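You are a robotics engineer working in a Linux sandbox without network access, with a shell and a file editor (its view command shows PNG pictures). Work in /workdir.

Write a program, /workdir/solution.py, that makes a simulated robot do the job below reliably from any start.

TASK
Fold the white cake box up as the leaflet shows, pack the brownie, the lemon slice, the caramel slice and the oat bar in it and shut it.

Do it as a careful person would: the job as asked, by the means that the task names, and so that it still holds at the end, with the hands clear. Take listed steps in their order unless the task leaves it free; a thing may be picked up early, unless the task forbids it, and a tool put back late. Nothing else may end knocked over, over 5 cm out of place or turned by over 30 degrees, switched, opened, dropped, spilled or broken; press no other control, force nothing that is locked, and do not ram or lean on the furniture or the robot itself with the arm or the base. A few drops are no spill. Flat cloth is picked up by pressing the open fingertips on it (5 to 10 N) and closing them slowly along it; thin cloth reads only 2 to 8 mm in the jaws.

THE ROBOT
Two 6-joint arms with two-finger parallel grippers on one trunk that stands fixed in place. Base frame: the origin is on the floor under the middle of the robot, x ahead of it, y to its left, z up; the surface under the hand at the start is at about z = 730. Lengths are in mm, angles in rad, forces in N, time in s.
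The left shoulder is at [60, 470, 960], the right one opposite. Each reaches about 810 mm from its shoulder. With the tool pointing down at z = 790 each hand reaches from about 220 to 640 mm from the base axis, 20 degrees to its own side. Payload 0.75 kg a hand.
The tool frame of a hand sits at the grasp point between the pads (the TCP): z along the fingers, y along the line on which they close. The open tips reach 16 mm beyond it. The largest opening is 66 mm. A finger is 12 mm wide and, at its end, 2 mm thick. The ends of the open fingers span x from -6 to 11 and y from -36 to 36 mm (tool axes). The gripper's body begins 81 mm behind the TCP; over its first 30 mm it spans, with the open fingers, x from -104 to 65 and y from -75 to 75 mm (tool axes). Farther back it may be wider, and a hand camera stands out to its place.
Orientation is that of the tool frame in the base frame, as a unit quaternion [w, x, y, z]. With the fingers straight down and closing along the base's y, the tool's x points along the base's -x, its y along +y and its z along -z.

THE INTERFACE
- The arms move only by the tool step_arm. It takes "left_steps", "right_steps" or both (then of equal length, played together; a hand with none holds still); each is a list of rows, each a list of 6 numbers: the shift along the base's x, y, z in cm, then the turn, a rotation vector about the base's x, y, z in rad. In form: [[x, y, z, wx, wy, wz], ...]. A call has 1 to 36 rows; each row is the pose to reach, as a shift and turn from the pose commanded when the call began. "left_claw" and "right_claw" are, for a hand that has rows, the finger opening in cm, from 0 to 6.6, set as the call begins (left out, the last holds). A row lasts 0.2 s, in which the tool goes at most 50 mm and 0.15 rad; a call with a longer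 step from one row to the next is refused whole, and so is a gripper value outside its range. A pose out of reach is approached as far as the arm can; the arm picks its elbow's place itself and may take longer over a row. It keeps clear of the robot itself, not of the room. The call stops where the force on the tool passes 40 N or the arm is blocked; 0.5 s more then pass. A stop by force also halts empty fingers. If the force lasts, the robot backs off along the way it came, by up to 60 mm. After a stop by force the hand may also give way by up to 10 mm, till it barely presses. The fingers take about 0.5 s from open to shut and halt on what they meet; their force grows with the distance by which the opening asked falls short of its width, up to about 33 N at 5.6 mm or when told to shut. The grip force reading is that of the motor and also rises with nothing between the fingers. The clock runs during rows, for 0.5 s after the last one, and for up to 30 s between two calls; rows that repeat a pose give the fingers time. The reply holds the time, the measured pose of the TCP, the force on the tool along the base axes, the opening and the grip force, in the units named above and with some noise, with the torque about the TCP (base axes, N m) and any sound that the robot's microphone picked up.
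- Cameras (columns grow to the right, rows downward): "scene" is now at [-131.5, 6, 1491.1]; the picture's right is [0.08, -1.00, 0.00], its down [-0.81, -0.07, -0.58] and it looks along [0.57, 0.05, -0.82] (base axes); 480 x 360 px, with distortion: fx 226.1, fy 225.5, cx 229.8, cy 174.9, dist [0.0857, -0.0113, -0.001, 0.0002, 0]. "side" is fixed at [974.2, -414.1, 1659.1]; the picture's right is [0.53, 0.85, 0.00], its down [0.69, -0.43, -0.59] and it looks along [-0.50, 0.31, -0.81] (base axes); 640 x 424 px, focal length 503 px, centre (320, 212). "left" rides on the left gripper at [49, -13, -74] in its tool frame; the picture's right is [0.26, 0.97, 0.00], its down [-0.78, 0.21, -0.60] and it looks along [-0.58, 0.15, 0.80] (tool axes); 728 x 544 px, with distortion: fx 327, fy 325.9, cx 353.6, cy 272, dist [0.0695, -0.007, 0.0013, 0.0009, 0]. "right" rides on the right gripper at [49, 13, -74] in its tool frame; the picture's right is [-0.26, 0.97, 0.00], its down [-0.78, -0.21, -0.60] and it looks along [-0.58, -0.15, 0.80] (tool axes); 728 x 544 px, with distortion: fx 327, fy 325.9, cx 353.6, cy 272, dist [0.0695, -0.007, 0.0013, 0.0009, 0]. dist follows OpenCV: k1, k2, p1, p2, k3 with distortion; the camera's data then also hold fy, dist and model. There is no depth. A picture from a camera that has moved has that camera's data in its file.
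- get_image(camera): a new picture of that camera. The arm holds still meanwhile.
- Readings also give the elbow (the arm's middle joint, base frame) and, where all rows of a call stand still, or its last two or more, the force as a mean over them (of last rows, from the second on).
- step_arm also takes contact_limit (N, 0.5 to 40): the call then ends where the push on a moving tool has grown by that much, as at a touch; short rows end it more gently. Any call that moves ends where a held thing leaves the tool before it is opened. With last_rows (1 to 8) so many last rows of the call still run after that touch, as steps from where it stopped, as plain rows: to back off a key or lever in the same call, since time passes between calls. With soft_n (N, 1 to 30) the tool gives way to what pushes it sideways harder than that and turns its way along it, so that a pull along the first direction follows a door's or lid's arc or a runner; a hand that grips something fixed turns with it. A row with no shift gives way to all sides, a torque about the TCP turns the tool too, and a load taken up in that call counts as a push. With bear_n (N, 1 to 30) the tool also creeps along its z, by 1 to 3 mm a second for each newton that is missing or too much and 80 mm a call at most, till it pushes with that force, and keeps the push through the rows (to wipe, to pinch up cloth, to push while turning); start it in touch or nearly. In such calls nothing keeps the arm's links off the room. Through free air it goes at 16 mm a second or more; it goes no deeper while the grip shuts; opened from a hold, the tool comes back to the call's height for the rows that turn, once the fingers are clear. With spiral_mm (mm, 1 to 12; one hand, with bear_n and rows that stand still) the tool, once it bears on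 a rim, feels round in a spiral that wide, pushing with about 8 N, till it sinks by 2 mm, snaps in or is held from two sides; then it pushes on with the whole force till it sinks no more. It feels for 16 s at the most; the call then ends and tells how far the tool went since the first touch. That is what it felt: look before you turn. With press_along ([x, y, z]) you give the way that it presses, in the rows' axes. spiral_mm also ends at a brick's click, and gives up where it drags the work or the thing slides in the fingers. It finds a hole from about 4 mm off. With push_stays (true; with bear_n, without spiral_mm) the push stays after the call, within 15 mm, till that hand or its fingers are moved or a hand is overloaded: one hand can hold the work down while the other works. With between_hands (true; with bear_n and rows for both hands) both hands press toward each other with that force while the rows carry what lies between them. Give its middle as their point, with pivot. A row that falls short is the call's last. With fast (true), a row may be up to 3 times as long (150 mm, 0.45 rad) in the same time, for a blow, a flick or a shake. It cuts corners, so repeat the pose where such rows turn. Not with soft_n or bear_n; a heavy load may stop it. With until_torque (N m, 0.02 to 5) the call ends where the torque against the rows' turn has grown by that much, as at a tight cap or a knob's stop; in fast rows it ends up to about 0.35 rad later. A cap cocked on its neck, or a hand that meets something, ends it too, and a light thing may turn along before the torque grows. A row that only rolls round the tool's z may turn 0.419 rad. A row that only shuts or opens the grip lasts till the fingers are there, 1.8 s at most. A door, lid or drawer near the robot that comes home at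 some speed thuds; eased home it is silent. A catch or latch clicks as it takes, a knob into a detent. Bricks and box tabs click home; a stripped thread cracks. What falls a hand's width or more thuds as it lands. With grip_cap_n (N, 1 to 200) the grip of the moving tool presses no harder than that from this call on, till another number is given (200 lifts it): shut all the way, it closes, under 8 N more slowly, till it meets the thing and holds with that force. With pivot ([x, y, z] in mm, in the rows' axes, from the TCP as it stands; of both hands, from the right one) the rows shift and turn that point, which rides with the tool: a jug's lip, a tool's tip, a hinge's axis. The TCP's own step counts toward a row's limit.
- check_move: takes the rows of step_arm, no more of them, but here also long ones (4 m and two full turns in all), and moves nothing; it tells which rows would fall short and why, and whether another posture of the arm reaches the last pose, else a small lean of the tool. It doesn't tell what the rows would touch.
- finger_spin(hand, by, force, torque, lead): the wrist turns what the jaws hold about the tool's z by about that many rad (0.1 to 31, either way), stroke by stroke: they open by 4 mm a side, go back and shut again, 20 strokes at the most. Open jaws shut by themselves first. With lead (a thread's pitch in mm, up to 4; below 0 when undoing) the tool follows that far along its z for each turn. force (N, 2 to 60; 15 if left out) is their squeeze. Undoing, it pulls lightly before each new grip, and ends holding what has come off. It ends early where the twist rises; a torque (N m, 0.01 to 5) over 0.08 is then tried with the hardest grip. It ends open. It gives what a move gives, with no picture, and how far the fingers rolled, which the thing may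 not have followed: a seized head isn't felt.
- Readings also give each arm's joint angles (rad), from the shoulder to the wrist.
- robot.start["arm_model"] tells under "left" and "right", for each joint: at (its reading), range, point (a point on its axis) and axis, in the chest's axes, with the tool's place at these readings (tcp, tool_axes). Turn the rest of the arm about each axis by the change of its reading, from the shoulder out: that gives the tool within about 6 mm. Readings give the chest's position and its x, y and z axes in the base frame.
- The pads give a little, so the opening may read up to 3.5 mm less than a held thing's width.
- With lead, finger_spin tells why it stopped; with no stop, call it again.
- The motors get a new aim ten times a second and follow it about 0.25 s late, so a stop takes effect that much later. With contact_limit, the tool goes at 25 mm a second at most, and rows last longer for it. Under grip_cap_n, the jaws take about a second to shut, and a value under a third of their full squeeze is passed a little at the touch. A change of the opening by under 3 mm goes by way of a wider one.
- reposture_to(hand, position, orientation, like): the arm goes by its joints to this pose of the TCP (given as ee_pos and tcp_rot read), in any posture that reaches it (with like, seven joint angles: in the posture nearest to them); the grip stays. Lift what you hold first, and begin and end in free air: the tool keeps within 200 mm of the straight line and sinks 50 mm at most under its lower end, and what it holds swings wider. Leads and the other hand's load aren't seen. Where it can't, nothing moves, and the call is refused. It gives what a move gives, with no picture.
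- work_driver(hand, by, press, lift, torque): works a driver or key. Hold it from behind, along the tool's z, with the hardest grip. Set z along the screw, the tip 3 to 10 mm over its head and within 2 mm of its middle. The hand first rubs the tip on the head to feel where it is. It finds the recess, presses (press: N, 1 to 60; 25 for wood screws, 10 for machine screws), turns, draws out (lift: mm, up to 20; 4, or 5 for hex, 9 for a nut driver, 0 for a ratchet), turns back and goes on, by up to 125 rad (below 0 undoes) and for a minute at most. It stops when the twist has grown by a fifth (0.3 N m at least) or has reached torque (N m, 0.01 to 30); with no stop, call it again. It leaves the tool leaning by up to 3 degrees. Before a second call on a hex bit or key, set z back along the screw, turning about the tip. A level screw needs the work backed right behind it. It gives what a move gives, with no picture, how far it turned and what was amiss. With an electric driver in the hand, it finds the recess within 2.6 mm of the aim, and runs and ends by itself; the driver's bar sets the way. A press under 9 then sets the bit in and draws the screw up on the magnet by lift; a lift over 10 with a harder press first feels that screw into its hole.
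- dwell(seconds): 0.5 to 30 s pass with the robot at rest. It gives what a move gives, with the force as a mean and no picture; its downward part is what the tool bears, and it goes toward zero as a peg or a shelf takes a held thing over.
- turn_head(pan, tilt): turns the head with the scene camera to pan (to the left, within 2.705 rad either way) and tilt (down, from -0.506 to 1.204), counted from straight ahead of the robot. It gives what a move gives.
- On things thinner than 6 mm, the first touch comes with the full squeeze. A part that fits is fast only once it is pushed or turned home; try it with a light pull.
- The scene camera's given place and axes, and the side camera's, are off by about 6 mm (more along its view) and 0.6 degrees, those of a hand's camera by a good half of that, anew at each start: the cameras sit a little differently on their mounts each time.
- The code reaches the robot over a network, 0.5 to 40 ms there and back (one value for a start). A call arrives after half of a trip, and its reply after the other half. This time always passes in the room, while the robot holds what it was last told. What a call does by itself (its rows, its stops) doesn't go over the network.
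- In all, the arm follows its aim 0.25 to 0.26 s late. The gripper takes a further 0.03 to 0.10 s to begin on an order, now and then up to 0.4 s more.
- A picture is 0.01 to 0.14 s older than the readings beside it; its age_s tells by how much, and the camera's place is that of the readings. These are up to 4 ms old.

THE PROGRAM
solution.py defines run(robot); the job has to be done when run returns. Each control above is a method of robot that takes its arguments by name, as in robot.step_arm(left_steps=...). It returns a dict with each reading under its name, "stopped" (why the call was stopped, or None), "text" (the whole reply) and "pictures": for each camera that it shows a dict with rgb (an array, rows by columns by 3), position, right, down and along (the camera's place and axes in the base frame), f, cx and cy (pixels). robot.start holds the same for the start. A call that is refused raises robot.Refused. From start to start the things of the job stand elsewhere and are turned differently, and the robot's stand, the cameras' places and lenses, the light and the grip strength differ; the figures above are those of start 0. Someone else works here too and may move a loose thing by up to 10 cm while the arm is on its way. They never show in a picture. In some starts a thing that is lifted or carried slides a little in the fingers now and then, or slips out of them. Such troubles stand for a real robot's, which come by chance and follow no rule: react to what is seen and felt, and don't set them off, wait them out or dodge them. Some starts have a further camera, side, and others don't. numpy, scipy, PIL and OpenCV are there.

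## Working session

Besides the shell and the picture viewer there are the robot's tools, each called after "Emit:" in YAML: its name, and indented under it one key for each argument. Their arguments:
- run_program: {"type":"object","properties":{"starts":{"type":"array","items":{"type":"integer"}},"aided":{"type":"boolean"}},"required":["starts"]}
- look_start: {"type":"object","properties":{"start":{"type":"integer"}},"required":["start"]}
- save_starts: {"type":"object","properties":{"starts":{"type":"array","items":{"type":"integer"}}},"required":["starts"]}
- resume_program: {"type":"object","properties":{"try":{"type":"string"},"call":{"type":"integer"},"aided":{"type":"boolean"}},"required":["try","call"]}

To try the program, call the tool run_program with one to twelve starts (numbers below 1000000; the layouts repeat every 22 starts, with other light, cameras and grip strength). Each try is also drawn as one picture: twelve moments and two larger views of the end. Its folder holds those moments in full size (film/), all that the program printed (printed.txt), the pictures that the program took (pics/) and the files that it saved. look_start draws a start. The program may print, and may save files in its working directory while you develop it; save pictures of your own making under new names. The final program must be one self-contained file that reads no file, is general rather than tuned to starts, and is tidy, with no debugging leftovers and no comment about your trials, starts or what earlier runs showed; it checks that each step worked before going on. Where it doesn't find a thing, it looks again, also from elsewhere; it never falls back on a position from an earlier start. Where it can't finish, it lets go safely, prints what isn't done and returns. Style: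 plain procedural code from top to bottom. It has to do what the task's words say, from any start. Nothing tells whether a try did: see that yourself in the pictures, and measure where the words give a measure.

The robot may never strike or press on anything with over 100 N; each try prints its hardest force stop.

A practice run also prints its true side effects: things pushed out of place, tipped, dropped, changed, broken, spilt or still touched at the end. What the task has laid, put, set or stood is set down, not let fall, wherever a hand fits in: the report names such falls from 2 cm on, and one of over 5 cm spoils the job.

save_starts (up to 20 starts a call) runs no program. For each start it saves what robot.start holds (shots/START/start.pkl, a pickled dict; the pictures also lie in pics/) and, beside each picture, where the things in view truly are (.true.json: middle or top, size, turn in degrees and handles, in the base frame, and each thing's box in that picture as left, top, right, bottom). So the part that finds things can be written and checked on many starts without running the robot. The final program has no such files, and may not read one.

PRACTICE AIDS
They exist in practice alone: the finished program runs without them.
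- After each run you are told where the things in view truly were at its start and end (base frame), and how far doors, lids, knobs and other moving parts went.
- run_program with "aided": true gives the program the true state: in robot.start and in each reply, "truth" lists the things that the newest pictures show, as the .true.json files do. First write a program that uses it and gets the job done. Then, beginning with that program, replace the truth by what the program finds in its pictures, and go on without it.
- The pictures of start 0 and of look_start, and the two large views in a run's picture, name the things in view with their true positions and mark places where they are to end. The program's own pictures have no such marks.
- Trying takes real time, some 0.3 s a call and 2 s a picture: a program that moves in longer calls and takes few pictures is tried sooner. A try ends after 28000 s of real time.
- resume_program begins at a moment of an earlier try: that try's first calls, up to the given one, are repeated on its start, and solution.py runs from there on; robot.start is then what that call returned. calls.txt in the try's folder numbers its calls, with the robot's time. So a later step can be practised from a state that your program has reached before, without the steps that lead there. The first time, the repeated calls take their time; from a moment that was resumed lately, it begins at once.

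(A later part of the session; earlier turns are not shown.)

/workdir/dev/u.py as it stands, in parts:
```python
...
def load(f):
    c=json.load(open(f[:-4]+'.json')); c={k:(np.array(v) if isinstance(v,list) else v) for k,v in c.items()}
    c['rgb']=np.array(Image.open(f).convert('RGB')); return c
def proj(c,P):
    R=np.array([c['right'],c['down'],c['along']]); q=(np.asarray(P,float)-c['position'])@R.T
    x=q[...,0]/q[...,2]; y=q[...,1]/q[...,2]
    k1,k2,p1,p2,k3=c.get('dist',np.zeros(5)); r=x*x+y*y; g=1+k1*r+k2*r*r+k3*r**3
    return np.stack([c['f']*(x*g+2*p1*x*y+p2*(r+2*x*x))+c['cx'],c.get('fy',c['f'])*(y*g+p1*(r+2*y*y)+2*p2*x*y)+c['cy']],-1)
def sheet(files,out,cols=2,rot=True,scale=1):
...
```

View /workdir/pics/a.png

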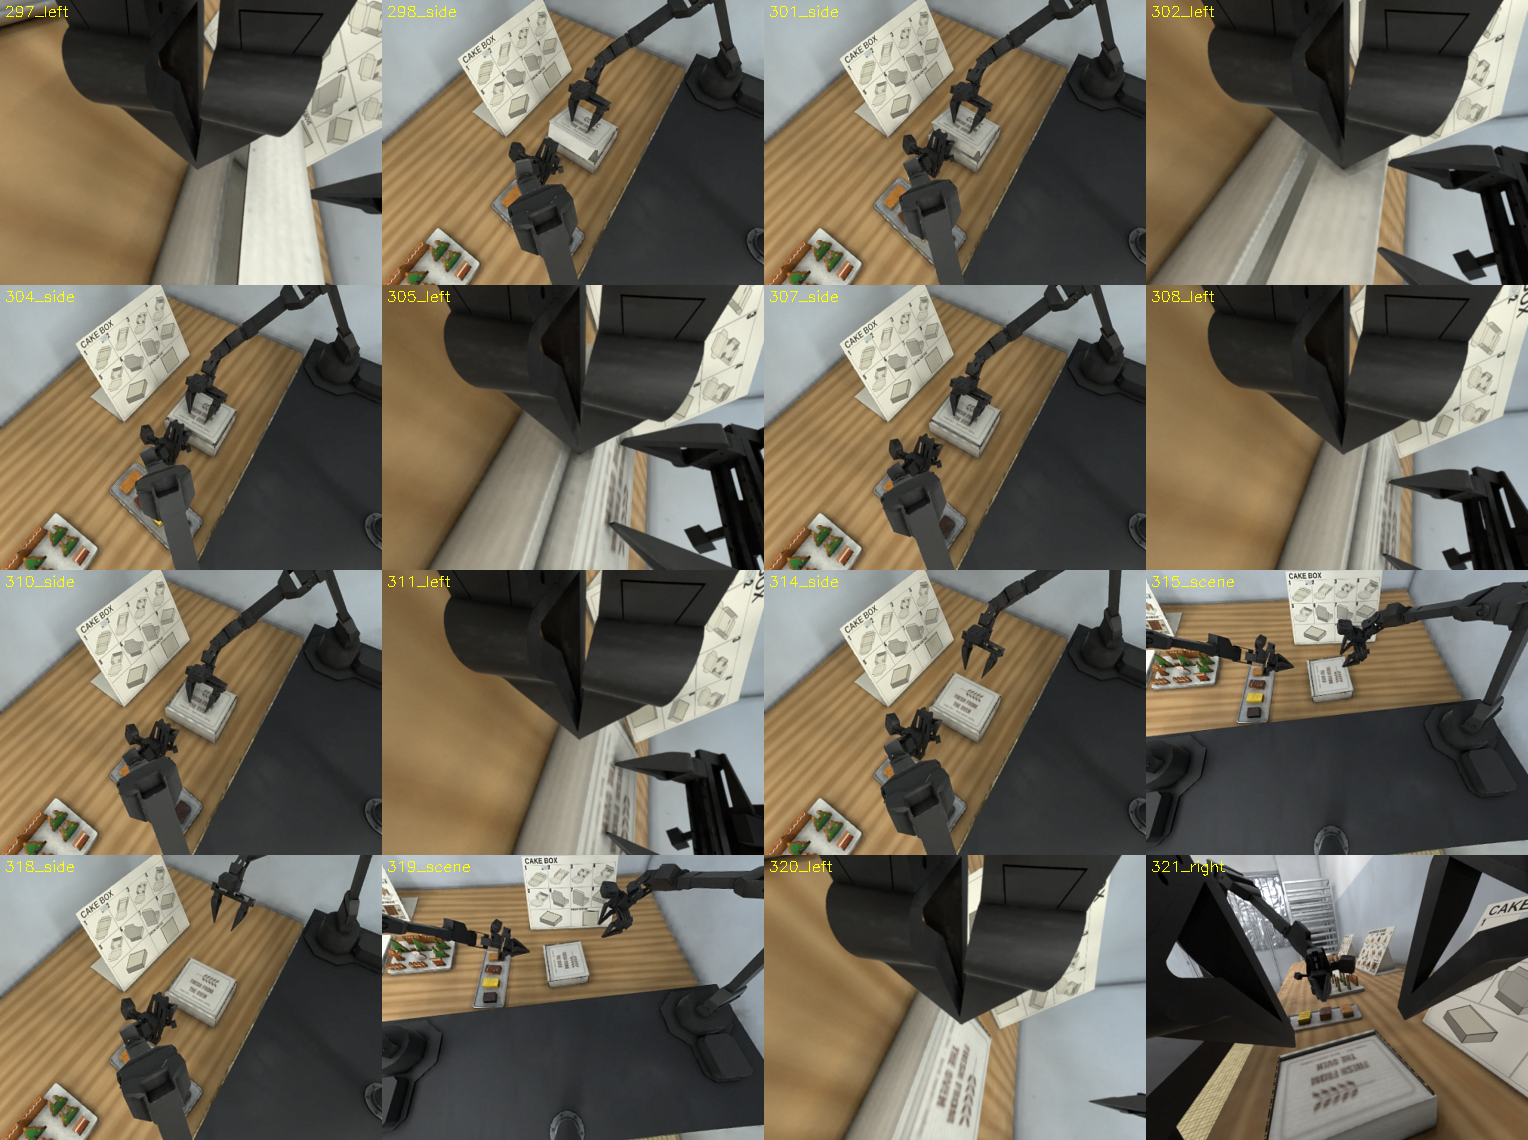

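```bash
cd /workdir && cp dev/m.py dev/m_works.py && cat dev/flat.py dev/em.py; tail -25 dev/e1.py; python3 - <<'E'
import json,glob,pickle
for i in range(22):
    T={}
    for f in glob.glob(f'shots/{i}/pics/*.true.json'):
        t=json.load(open(f))
        for x in (t if isinstance(t,list) else t.get('things',t)): T[x['name']]=x
    s=pickle.load(open(f'shots/{i}/start.pkl','rb'))
    L=T['cake box leaflet'];t=T['small steel tray']
    print(i,T['white cake box']['foot_top_z'][0],'leaf',L['centre'],L['yaw'],'tray',t['centre'][:2],t['yaw'],[round(v) for v in s['left_ee_pos']],[round(v) for v in s['right_ee_pos']])
print(L,[k for k in s], s['chest position'] if 'chest position' in s else '')
E
```

```text
from u import *
from kin import *
from scipy.optimize import least_squares
from scipy.ndimage import map_coordinates, gaussian_filter
half=[(0,193.3),(38.3,193.3),(40,196),(72,196),(73.7,193.3),(96.3,193.3),(99.7,138.6),(103.5,138.6),None,(105.3,142.7),(141,142.7),(150.8,123),(150.8,83.5),(152.8,83.5),(152.8,-84),(150.8,-84),(150.8,-121.7),(141,-142),(105.3,-142),None,(98.3,-144.3),(107,-147),(115,-152),(123.5,-162),(132,-176),(140.3,-191.5),(140.3,-278.3),(98.3,-294),(98.3,-301.7),(92.3,-301.7),(81,-344.5),(0,-344.5),None,
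 (38,81.7),(38,77),(74.5,77),(74.5,81.7),(38,81.7)]
def samples(half,step=5):
    P=[];N=[]
    for a,b in zip(half,half[1:]):
        if a is None or b is None: continue
        a=np.array(a,float);b=np.array(b,float);L=np.linalg.norm(b-a)
        if L<4: continue
        n=max(1,int(L/step));t=(b-a)/L
        for i in range(n):
            for s in(1,-1):
                P.append((a+(b-a)*(i+.5)/n)*[s,1]);N.append(np.array([-t[1],t[0]])*[s,1])
    return np.c_[P,np.zeros(len(P))],np.c_[N,np.zeros(len(P))]
P0,N0=samples(half)
def moved(c,x):
    R=rv(x[3:]);d=dict(c);d['position']=c['position']+x[:3]
    for k in('right','down','along'): d[k]=R@c[k]
    return d
def fit(c,o,a,dbg=None):
    P=P0@rz(a).T+[o[0],o[1],732.8];N=N0@rz(a).T
    P[np.sum((c['position']-P)*N,1)>0,2]=730
    im=c['rgb'].astype(float);B=gaussian_filter(im[...,2],.7);w=np.percentile(B,85)
    dark=cv2.morphologyEx((im.max(2)<.45*w).astype(np.uint8),cv2.MORPH_OPEN,np.ones((11,11)));dark=cv2.dilate(dark,np.ones((9,9)))
    x=np.zeros(6)
    for rng in(35,25,16,10,6,4,3):
        d=moved(c,x);uv=proj(d,P);T=np.cross(N,[0,0,1]);t=proj(d,P+T)-uv;n=np.c_[-t[:,1],t[:,0]];n/=np.linalg.norm(n,axis=1)[:,None];n*=np.sign(np.sum(n*(proj(d,P+N)-uv),1))[:,None]
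        s=np.arange(-rng-1,rng+1.1,.5);q=uv[:,None]+n[:,None]*s[:,None]
        v=map_coordinates(B,[q[...,1],q[...,0]],order=1,mode='nearest');m=map_coordinates(dark,[q[...,1],q[...,0]],order=0,cval=1)
        g=(v[:,:-4]-v[:,4:])*(m[:,2:-2]==0)/w;ss=s[2:-2]
        k=np.argmax(g*(1-.5*(ss/rng)**2),1);k=np.clip(k,1,len(ss)-2);i=np.arange(len(P))
        ok=(g[i,k]>.1)&(m[:,len(s)//2]==0)&((P-d['position'])@d['along']>30)
        den=g[i,k-1]-2*g[i,k]+g[i,k+1];off=ss[k]+.25*np.clip((g[i,k-1]-g[i,k+1])/np.minimum(den,-1e-6),-2,2)
        tg=uv+n*off[:,None]
        f=lambda x:np.r_[np.sum((proj(moved(c,x),P[ok])-tg[ok])*n[ok],1),x[:3]/60*rng,x[3:]/.5*rng]
        r=least_squares(f,x,loss='cauchy',f_scale=rng/5,x_scale=[1,1,1,.005,.005,.005]);x=r.x
    if dbg is not None:
        v=c['rgb'].copy()
        for p in proj(moved(c,x),P[ok]): cv2.circle(v,tuple(int(round(z)) for z in p),1,(255,0,0),-1)
        dbg.append(v)
    return x,ok.sum(),np.median(abs(r.fun)),dark
if __name__=='__main__':
    acc=[];out={}
    for run,o,a in(('005_start11',(416,4),-10.2),('005_start13',(426,-54),9.5)):
        L=pickle.load(open(f'runs/{run}/cal.pkl','rb'));dbg=[];out[run]=[]
        for h,p,R,r,c in L:
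            x,n,e,dark=fit(c,o,a*D,dbg);pm=np.array(r[h+'_ee_pos']);dp=c['position']+x[:3]+rv(x[3:])@(pm-c['position'])-pm
            print(h,n,round(e,2),np.round(dp,1),np.round(x[3:]/D,1),np.round(quat(r[h+'_tcp_rot']).T@x[3:]/D,1),np.round(joints(h,r),2))
            out[run].append((x,n,e))
            if e<.6:
                X,Y=np.meshgrid(np.arange(170,-170,-1/3),np.arange(220,-370,-1/3),indexing='ij');W=np.stack([X,Y,X*0],-1)@rz(a*D).T+[*o,732]
                d=moved(c,x);uv=proj(d,W).astype(np.float32);B=c['rgb'][...,2].astype(np.float32);B/=np.percentile(B,85)
                wt=(1-cv2.remap(dark,uv[...,0],uv[...,1],0,borderValue=1))*((d['position'][2]-732)/np.linalg.norm(W-d['position'],axis=2)**2)**4
                acc.append((cv2.remap(B,uv[...,0],uv[...,1],1)*wt,wt)); acc=[tuple(np.sum(acc,0))]
        sheet(dbg[::4][:9],'pics/a.png',3,scale=.7)
    s,w=acc[0];s=s[:510]+s[::-1][np.r_[0,0:509]];w=w[:510]+w[::-1][np.r_[0,0:509]]
    v=np.clip(s/(w+1e-30)*230,0,255).astype(np.uint8);v=np.dstack([v]*3);np.save('dev/mean.npy',s/(w+1e-30))
    for p in P0: 
        if p[0]>0: v[int(round((170-p[0])*3)),int(round((220-p[1])*3))]=(255,0,0)
    Image.fromarray(v).save('pics/r.png');pickle.dump(out,open('dev/fits.pkl','wb'))
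from u import *
from kin import *
from scipy.optimize import least_squares
np.set_printoptions(precision=2,suppress=True,linewidth=200)
F=pickle.load(open('dev/fits.pkl','rb'))
def gn(f,n):
    z=np.zeros(n)
    for i in range(2):
        r=f(z);J=np.array([(f(z+d)-r)/1e-3 for d in np.eye(n)*1e-3]).T;z=z-np.linalg.lstsq(J,r,rcond=None)[0]
    return z
def grav(h,q):
    def U(q):
        R=rz(q[0])@ry(q[1]);e=R@UP;R=R@ry(q[2]);w=e+R[:,2]*300;R=R@rz(q[3])@ry(q[4])@rz(q[5])
        return 9.81e-3*(.8*.7*e[2]+.75*(e[2]*.35+w[2]*.65)+.7*(w+R@[10,0,90])[2])
    return np.array([(U(q+d)-U(q-d))/2e-4 for d in np.eye(6)*1e-4])
for run,o in(('005_start11',(416,4,732)),('005_start13',(426,-54,732))):
  L=pickle.load(open(f'runs/{run}/cal.pkl','rb'))
  data=[]
  for (h,pc,Rc,r,c),(x,n,e) in zip(L,F[run]):
    pm=np.array(r[h+'_ee_pos']);Rm=quat(r[h+'_tcp_rot']);q=ik(h,pm,Rm)[0];qc=ik(h,pc,Rc)[0]
    C=np.array([c['right'],c['down'],c['along']]).T
    data.append((h,q,Rm.T@(c['position']-pm),Rm.T@C,c['position']+x[:3],rv(x[3:])@C,grav(h,q),qc))
  for h in HANDS: print(h,np.mean([d[2] for d in data if d[0]==h],0),np.std([d[2] for d in data if d[0]==h],0),np.mean([logr(d[3]) for d in data if d[0]==h],0)/D)
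  dirs=[np.sign(d[1]-data[i-1][1]) for i,d in enumerate(data)]
  for name,use in(('off+cam',[1,1,0,0,0,0]),('+grav',[1,1,1,0,0,0]),('+base',[1,1,1,1,0,0]),('+back',[1,1,1,0,1,0]),('+sgn',[1,1,1,0,0,1])):
    sig=np.r_[[.05]*6,[4,4,4,.007,.007,.007],np.full(6,.02)*use[2],np.array([5,5,5,.01,.01,.01])*use[3],np.full(6,.01)*use[4],np.full(6,.01)*use[5]]
    def f(z,raw=False):
      res=[]
      for (h,q,t,M,pt,Ct,g,qc),dr in zip(data,dirs):
        a=z[3:].reshape(2,-1)[HANDS.index(h)]*sig
        p,R=fk(h,q+a[:6]-a[12:18]*g-a[24:30]*dr-a[30:36]*np.tanh(g/.03));S=np.array([60,470*SIDE[h],900]);p=S+rv(a[21:24])@(p-S)+a[18:21];R=rv(a[21:24])@R
        B=rz(z[2]*.01);pt=o+B@(pt-o)+[z[0]*.4,z[1]*.4,0];Ct=B@Ct
        Rt=Ct@M.T@rv(a[9:12]).T;tt=pt-Rt@(t+a[6:9])
        res.append(np.r_[(p-tt),logr(R@Rt.T)/D])
      res=np.array(res)
      return res if raw else np.r_[(res/[.4,.4,.4,.1,.1,.1]).ravel(),z]
    z=gn(f,3+2*len(sig))
    print(run,name,'rms',f(z,True).std(0),z[:3])
    for a in z[3:].reshape(2,-1)*sig: print('    off',a[:6]/D,'cam',a[6:9],a[9:12]/D,'g',a[12:18]/D,*(['base',a[18:21],a[21:24]/D] if use[3] else []),*([a[24:30]/D] if use[4] else []),*([a[30:]/D] if use[5] else []))
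        rows=[list(d/10*(i+1)/n)+list(w*(i+1)/n) for i in range(n)]
        t=robot.check_move(**{h+'_steps':rows})['text']
        if 'every row' not in t: print(t); return None
        r=robot.step_arm(**{h+'_steps':rows+rows[-1:]*hold},**k)
        cmd[h]=[p,R]
        print(h,'err',np.round(np.array(r[h+'_ee_pos'])-p,1),np.round(logr(quat(r[h+'_tcp_rot'])@R.T)/D,1),r[h+'_wrist_force'],r['stopped'])
        return r
    rng=np.random.default_rng(0)
    go('left',[300,400,1000],DOWN)
    for h in ('right','left'):
        n=0
        while n<20:
            tgt=c+[rng.uniform(-60,60),rng.uniform(-150,100) if h=='right' else rng.uniform(0,120),0]
            S=np.array([60,470*SIDE[h]]); az=np.arctan2(*(tgt[:2]-S)[::-1])+rng.uniform(-1,1)
            R=rz(az)@ry(-rng.uniform(0,55)*D)@rz(rng.uniform(-1.6,1.6))@DOWN
            a=R@[-.58,0,.8]
            if a[2]>-.5: continue
            p=tgt-a*rng.uniform(170,300)-R@[49,0,-74]
            if p[2]<790 or ik(h,p,R)[1]>595 or (p-R[:,2]*100)[0]<290: continue
            r=go(h,p,R)
            if r is None: continue
            im=robot.get_image(camera=h)['pictures'][h]; n+=1
            log.append((h,p,R,{k:v for k,v in r.items() if k!='pictures'},im))
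        go(h,[350,400*SIDE[h],1000],DOWN)
    pickle.dump(log,open('cal.pkl','wb'))Traceback (most recent call last):
  File "<stdin>", line 8, in <module>
KeyError: 'cake box leaflet'
```

```bash
cd /workdir && cat > dev/lay.py <<'E'
import json,glob,pickle
def truth(i):
    T={}
    for f in glob.glob(f'/workdir/shots/{i}/pics/*.true.json'):
        t=json.load(open(f))
        for x in (t if isinstance(t,list) else t.get('things',t)): T[x['name']]=x
    return T
if __name__=='__main__':
  for i in range(22):
    T=truth(i);s=pickle.load(open(f'shots/{i}/start.pkl','rb'))
    L=T.get('cake box leaflet');t=T['small steel tray']
    print(i,T['white cake box']['foot_top_z'][0],'leaf',L and (L['centre'][:2],L['yaw']),'tray',t['centre'][:2],t['yaw'],[round(v) for v in s['left_ee_pos']],[round(v) for v in s['right_ee_pos']])
    if L: LL=L
  print(LL)
E
python3 dev/lay.py | sed 's/\.0\b//g'; python3 - <<'E'
import sys;sys.path.insert(0,'dev')
from u import *
ims=[]
for i in range(22):
    c=load(f'shots/{i}/pics/000_scene.png')
    X,Y=np.meshgrid(np.arange(800,180,-3.),np.arange(450,-650,-3.),indexing='ij');uv=proj(c,np.stack([X,Y,X*0+730],-1)).astype(np.float32)
    a=cv2.remap(c['rgb'],uv[...,0],uv[...,1],2).astype(float);a=np.clip(a*240/np.percentile(a,99),0,255).astype(np.uint8)
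    for x in (250,560): cv2.line(a,(0,(800-x)//3),(400,(800-x)//3),(0,0,255),1)
    cv2.line(a,((450-125)//3,0),((450-125)//3,300),(0,0,255),1)
    cv2.putText(a,str(i),(330,20),0,.6,(255,0,0),2);ims.append(a)
ims+=[a*0]*2
Image.fromarray(np.vstack([np.hstack(ims[i:i+4]) for i in range(0,24,4)])).save('pics/a.png')
E
```

```text
0 730 leaf None tray [533, 261] -102 [359, 215, 1051] [346, -63, 974]Traceback (most recent call last):
  File "/workdir/dev/lay.py", line 11, in <module>
    L=T.get('cake box leaflet');t=T['small steel tray']
                                  ~^^^^^^^^^^^^^^^^^^^^
KeyError: 'small steel tray'
```

View /workdir/pics/a.png

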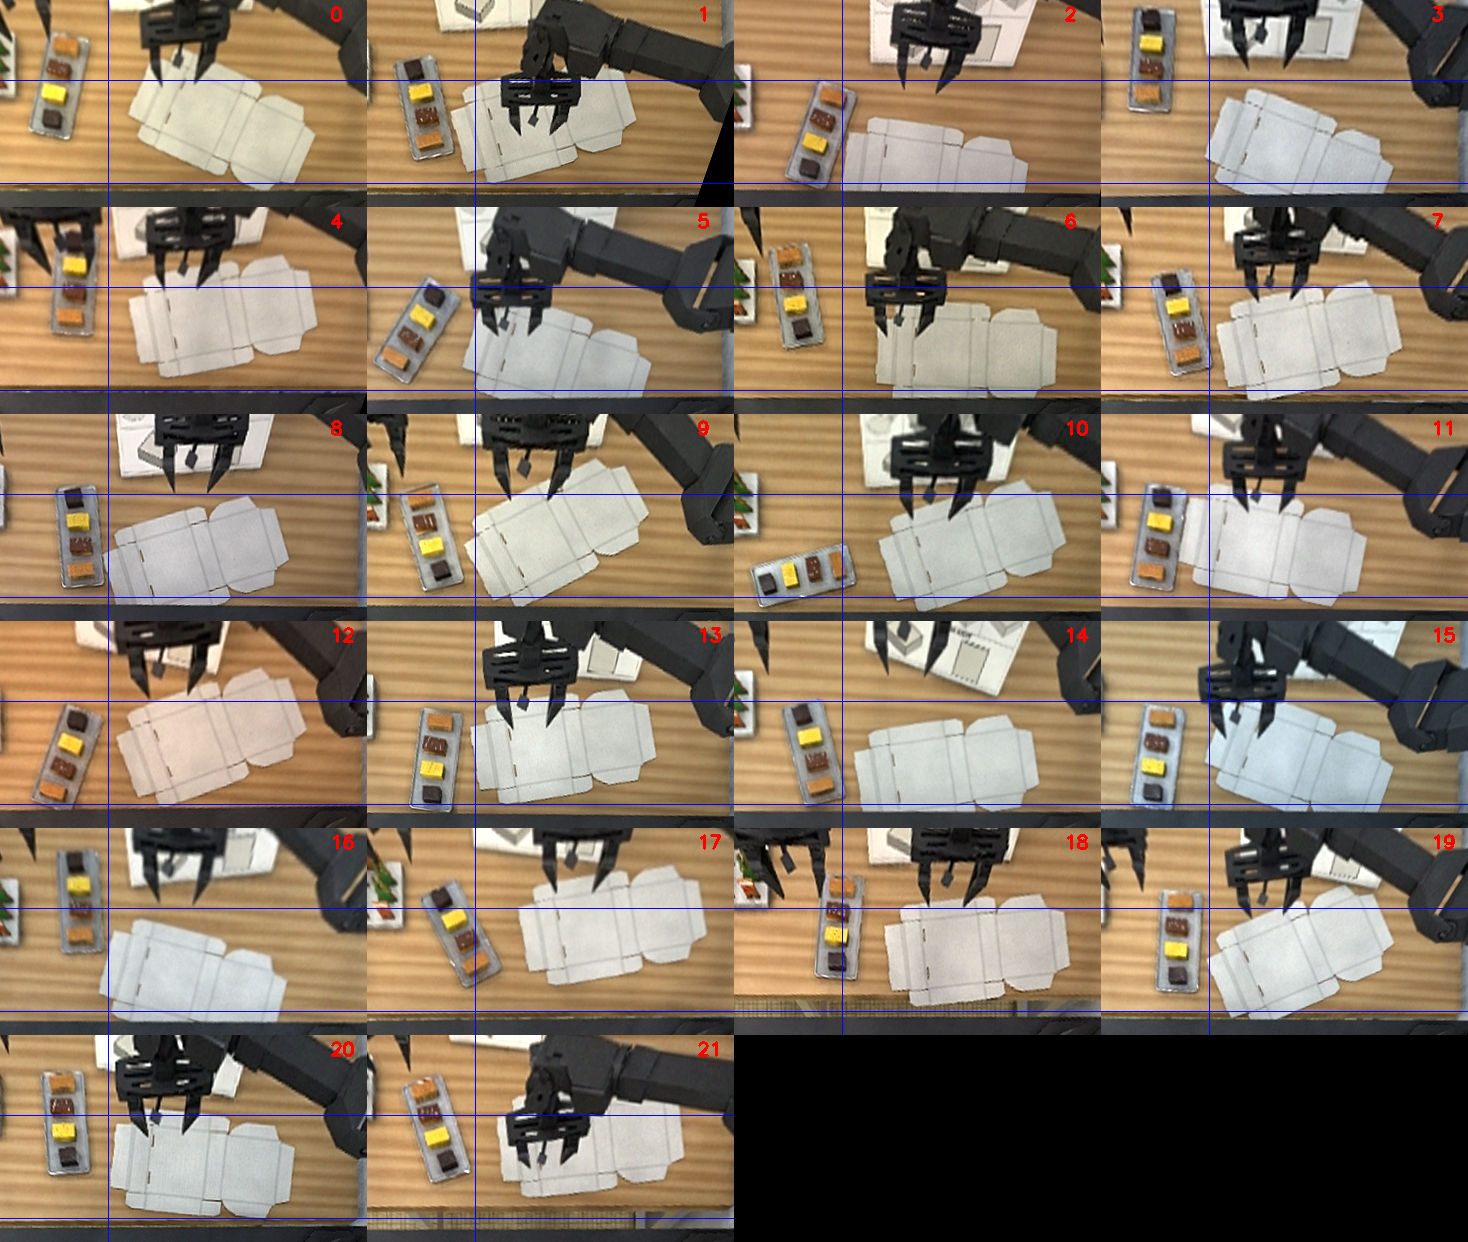

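```bash
cd /workdir && ls runs/040_start13/pics/*_{left,right}.png | sed 's#runs/040_start13/pics/##; s/.png//' | tr '\n' ' '; python3 - <<'E'
import sys;sys.path.insert(0,'dev')
from u import *
a=sorted(glob.glob('runs/040_start13/pics/*_right.png'));b=sorted(glob.glob('runs/040_start13/pics/*_left.png'));c=sorted(glob.glob('runs/056_start13/pics/*_right.png'))
sheet([a[3],a[5],b[1],c[6]],'pics/a.png',2)
E
```

```text
000_left 000_right 024_right 029_right 031_right 037_right 039_right 045_right 047_right 049_right 055_right 057_right 062_right 065_right 071_right 073_right 079_right 081_right 139_left 143_left 145_left 150_left 152_left 155_left 173_left 174_right 
```

View /workdir/pics/a.png

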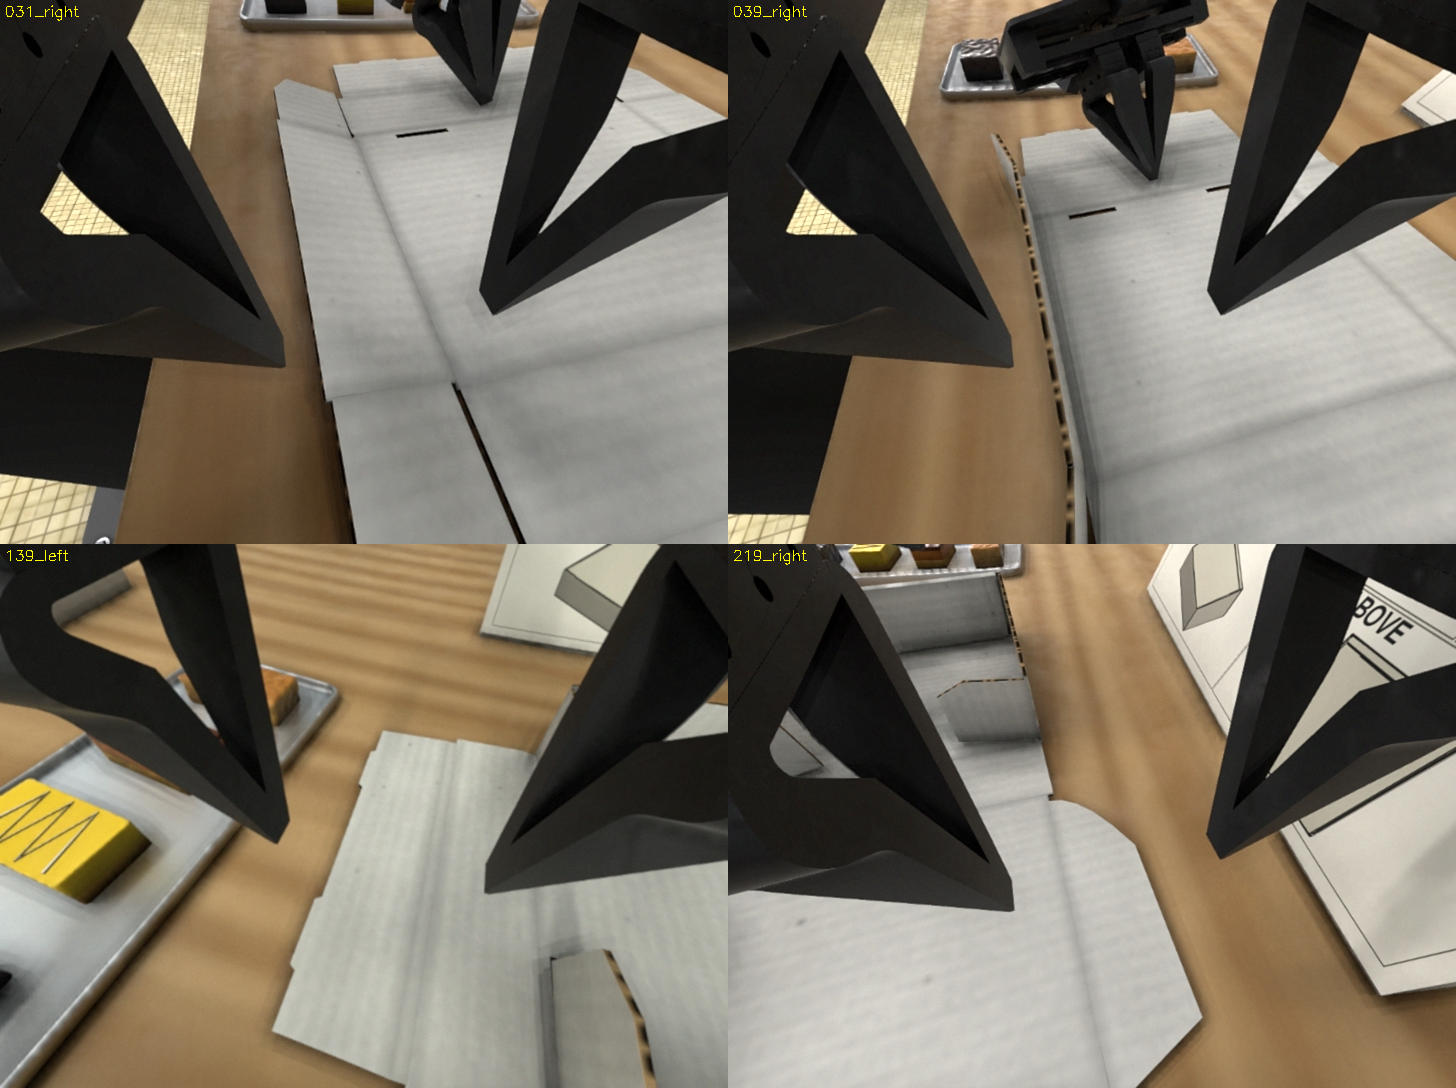

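```bash
cd /workdir && ls && ls dev src && cat src/a_arm.py && cat b.sh l.sh
```

```text
b.sh
dev
l.sh
pics
runs
shots
solution.py
src
start0
dev:
e1.py
e10.py
e11.py
e12.py
e2.py
e3.py
e4.py
e5.py
e6.py
e7.py
e8.py
e9.py
em.py
fake.py
fg.py
fg2.py
fits.pkl
flat.py
geo.py
k3.py
kin.py
kp.py
kp2.py
lay.py
m.py
m_works.py
mean.npy
rect.py
rect2.py
tr.py
tr2.py
tr3.py
u.py
v.py
x.py

src:
a_arm.py
"""Fold the cake box, pack the four cakes in it and shut it.

Lengths are in mm and angles in rad. A hand's pose is the point midway between the
ends of its fingers together with the rotation matrix of its tool frame.
"""
import cv2
import numpy as np
from scipy.ndimage import gaussian_filter, map_coordinates
from scipy.spatial.transform import Rotation

DEG = np.pi / 180
EX, EY, EZ = np.eye(3)
HANDS = ("left", "right")
SIGN = {"left": 1.0, "right": -1.0}
TABLE = 730.0


class GiveUp(Exception):
    """A step could not be finished."""


def vec(*values):
    return np.array(values, float)


def unit(v):
    return v / np.linalg.norm(v)


def wrap(angle):
    return (angle + np.pi) % (2 * np.pi) - np.pi


def rot(vector):
    return cv2.Rodrigues(np.asarray(vector, float))[0]


def rotvec(matrix):
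    return Rotation.from_matrix(matrix).as_rotvec()


def rot_y(angle):
    c, s = np.cos(angle), np.sin(angle)
    return np.array([[c, 0, s], [0, 1, 0], [-s, 0, c]])


def rot_z(angle):
    c, s = np.cos(angle), np.sin(angle)
    return np.array([[c, -s, 0], [s, c, 0], [0, 0, 1]])


# ---------------------------------------------------------------- the arms

SHOULDER = {hand: vec(60, 470 * SIGN[hand], 960) for hand in HANDS}
UPPER_ARM = vec(59.55, 0, 300)
FOREARM = 300.0
WRIST_TO_TCP = 200.0
TIP = vec(3, 0, 16)
STIFFNESS = vec(80, 230, 230, 30, 60, 15)
DOWN = np.diag([-1.0, 1, -1])

# Per arm: the pose last commanded, the joint readings, how far the true joints and the
# camera are from the read ones, and the dead band and the sag of the joints.
ARM = {hand: {"offset": np.zeros(6), "mount": np.zeros(6), "sag": np.ones(6), "band": np.ones(6)}
       for hand in HANDS}
SOUNDS = []


def forward(hand, q):
    """The pose of a hand at the joint angles q."""
    upper = rot_z(q[0]) @ rot_y(q[1])
    fore = upper @ rot_y(q[2])
    tool = fore @ rot_z(q[3]) @ rot_y(q[4]) @ rot_z(q[5])
    wrist = SHOULDER[hand] + upper @ UPPER_ARM + fore[:, 2] * FOREARM
    return wrist + tool @ (TIP + EZ * WRIST_TO_TCP), tool


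def inverse(hand, point, tool):
    """The joint angles for a pose, with the elbow up and the wrist bent down."""
    wrist = point - tool @ (TIP + EZ * WRIST_TO_TCP) - SHOULDER[hand]
    upper, crook = np.linalg.norm(UPPER_ARM), np.arctan2(UPPER_ARM[0], UPPER_ARM[2])
    bend = np.arccos(np.clip((wrist @ wrist - upper**2 - FOREARM**2) / (2 * upper * FOREARM), -1, 1))
    heading = np.arctan2(wrist[1], wrist[0])
    lean = (np.arctan2(np.hypot(wrist[0], wrist[1]), wrist[2])
            - np.arctan2(FOREARM * np.sin(bend), upper + FOREARM * np.cos(bend)))
    m = (rot_z(heading) @ rot_y(lean + bend)).T @ tool
    return vec(heading, lean - crook, bend + crook, np.arctan2(m[1, 2], m[0, 2]),
               np.arccos(np.clip(m[2, 2], -1, 1)), np.arctan2(m[2, 1], -m[2, 0]))


def slack(hand, q):
    """How far the joints sag beyond their command, and the half width of their dead band."""
    fore = rot_y(q[1] + q[2])
    wrist = fore @ rot_z(q[3])
    along = (wrist @ rot_y(q[4]))[:, 2]
    moment = vec(-along[1], along[0], 0)
    sag = vec(0, 0.987 * np.sin(q[1] + 0.196) + 0.55 * fore[0, 2] + 0.05 * along[0],
              0.527 * fore[0, 2] + 0.2 * along[0], 0.6 * moment @ fore[:, 2],
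              0.3 * moment @ wrist[:, 1] + 0.05, 0)
    band = vec(0.233, 0.231 + 0.431 * sag[1], 0.487, 0.11, 0.11, 0.37)
    return sag * DEG * ARM[hand]["sag"], band * DEG * ARM[hand]["band"]


def read(reply):
    """Takes the readings of a reply over."""
    for hand in HANDS:
        w, x, y, z = reply[hand + "_tcp_rot"]
        tool = Rotation.from_quat([x, y, z, w]).as_matrix()
        ARM[hand]["q"] = inverse(hand, reply[hand + "_ee_pos"] + tool @ TIP, tool)
        ARM[hand]["width"] = reply[hand + "_width"]
        ARM[hand]["force"] = np.array(reply[hand + "_wrist_force"])
        ARM[hand]["torque"] = np.array(reply[hand + "_torque"])
        ARM[hand]["grip"] = reply[hand + "_grip_force"]
    SOUNDS.extend(line for line in reply["text"].splitlines() if "sound" in line or "heard" in line or "click" in line)


def pose_of(hand):
    """Where a hand truly is."""
    return forward(hand, ARM[hand]["q"] + ARM[hand]["offset"])


def reposture(robot, hand, point, tool):
    """Sends an arm to a pose by its joints, after which its commanded pose is known."""
    x, y, z, w = Rotation.from_matrix(tool).as_quat()
    read(robot.reposture_to(hand=hand, position=(point - tool @ TIP).tolist(), orientation=[w, x, y, z]))
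    ARM[hand]["command"] = point, tool
    ARM[hand]["unsure"] = False
    ARM[hand]["aim"] = pose_of(hand)


def jacobian(hand, q):
    """How far the fingertips go (m) and turn (rad) for each rad of each joint."""
    point, tool = forward(hand, q)
    moved = [forward(hand, q + step) for step in np.eye(6) * 1e-5]
    return np.array([np.r_[(p - point) / 1000, rotvec(r @ tool.T)] for p, r in moved]).T * 1e5


def commands_for(hand, poses):
    """The poses to command so that the hand, for all its sag and friction, follows the given ones.

    A third item in a pose is the force with which the fingertips are to push there.
    """
    arm = ARM[hand]
    sag, band = slack(hand, arm["q"])
    lead = np.clip(wrap(inverse(hand, *arm["command"]) + sag - arm["q"]) / band, -1, 1)
    last = arm["q"]
    commands = []
    for pose in poses:
        q = inverse(hand, *pose[:2]) - arm["offset"]
        sag, band = slack(hand, q)
        lead = np.clip(lead + wrap(q - last) / (0.12 * band + 0.02 * DEG), -1, 1)
        strain = jacobian(hand, q).T @ pose[2] / STIFFNESS if len(pose) > 2 else 0
        commands.append(forward(hand, q - sag + lead * band + strain))
        last = q
    return commands


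def rows_between(starts, goals, step, turn):
    """Evenly spaced poses of each hand from its start to its goal."""
    rows = 1 + int(max(max(np.linalg.norm(goals[hand][0] - starts[hand][0]) / step,
                           np.linalg.norm(rotvec(goals[hand][1] @ starts[hand][1].T)) / turn) for hand in goals))
    return [{hand: between(starts[hand], goals[hand], (row + 1) / rows) for hand in goals} for row in range(rows)]


def play(robot, paths, claws=None, **options):
    """Takes the hands through their poses, one pose a row; claws are openings in mm."""
    rows = [{hand: ARM[hand]["command"] for hand in paths}]
    for goals in zip(*(commands_for(hand, poses) for hand, poses in paths.items())):
        rows += rows_between(rows[-1], dict(zip(paths, goals)), 45, 0.14)
    commands = {hand: [row[hand][:2] for row in rows[1:]] for hand in paths}
    for first in range(0, len(rows) - 1, 36):
        call = dict(options)
        for hand in paths:
            point, tool = ARM[hand]["command"]
            part = commands[hand][first:first + 36]
            call[hand + "_steps"] = [np.r_[(p - r @ TIP - point + tool @ TIP) / 10, rotvec(r @ tool.T)].tolist()
                                     for p, r in part]
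            if claws and hand in claws and first == 0:
                call[hand + "_claw"] = claws[hand] / 10
        reply = robot.step_arm(**call)
        read(reply)
        for hand in paths:
            ARM[hand]["command"] = commands[hand][first:first + 36][-1]
            ARM[hand]["aim"] = paths[hand][-1]
        if reply["stopped"] or "out of reach" in reply["text"]:
            SOUNDS.append(str(reply["stopped"]) + str([l for l in reply["text"].splitlines() if "reach" in l]))
            for hand in HANDS:
                ARM[hand]["command"] = forward(hand, ARM[hand]["q"] - 0.6 * slack(hand, ARM[hand]["q"])[0])
                ARM[hand]["aim"] = pose_of(hand)
                ARM[hand]["unsure"] = True
            return False
    return True


def between(a, b, share):
    pushes = [pose[2] if len(pose) > 2 else np.zeros(6) for pose in (a, b)]
    return (a[0] + (b[0] - a[0]) * share, rot(rotvec(b[1] @ a[1].T) * share) @ a[1],
            pushes[0] + (pushes[1] - pushes[0]) * share)


def move(robot, ways, step=25.0, claws=None, **options):
    """Takes the hands through their waypoints in lockstep, by at most step mm a row."""
    paths = {hand: [] for hand in ways}
    last = {hand: ARM[hand]["aim"] for hand in ways}
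    for index in range(max(len(way) for way in ways.values())):
        goal = {hand: way[min(index, len(way) - 1)] for hand, way in ways.items()}
        rows = 1 + int(max(max(np.linalg.norm(goal[hand][0] - last[hand][0]) / step,
                               np.linalg.norm(rotvec(goal[hand][1] @ last[hand][1].T)) / 0.09)
                           for hand in ways))
        for hand in ways:
            paths[hand] += [between(last[hand], goal[hand], (row + 1) / rows) for row in range(rows)]
        last = goal
    return play(robot, paths, claws, **options)


def tool_frame(heading, lean, roll):
    """Fingers that lean from straight down toward a heading, rolled about themselves (degrees)."""
    return rot_z(heading * DEG) @ rot_y(-lean * DEG) @ rot_z(roll * DEG) @ DOWN


cd /workdir; cat src/a_arm.py dev/x.py dev/m.py "$@" > solution.py && python3 dev/fake.py
cd /workdir; D=$(ls -dt runs/*|head -1); cat $D/log.txt | tr -s ' ' | sed 's/\.0\b//g; s/\[ /[/g; s/, 73[0-9]\]/]/; s/; the commanded pose is now the measured one//; s/ \(S[nf]\|Ef[nf]\|F\|T\|I\)=\(89\|90\)//g' | cut -c1-300;  tail -1 $D/calls.txt
```

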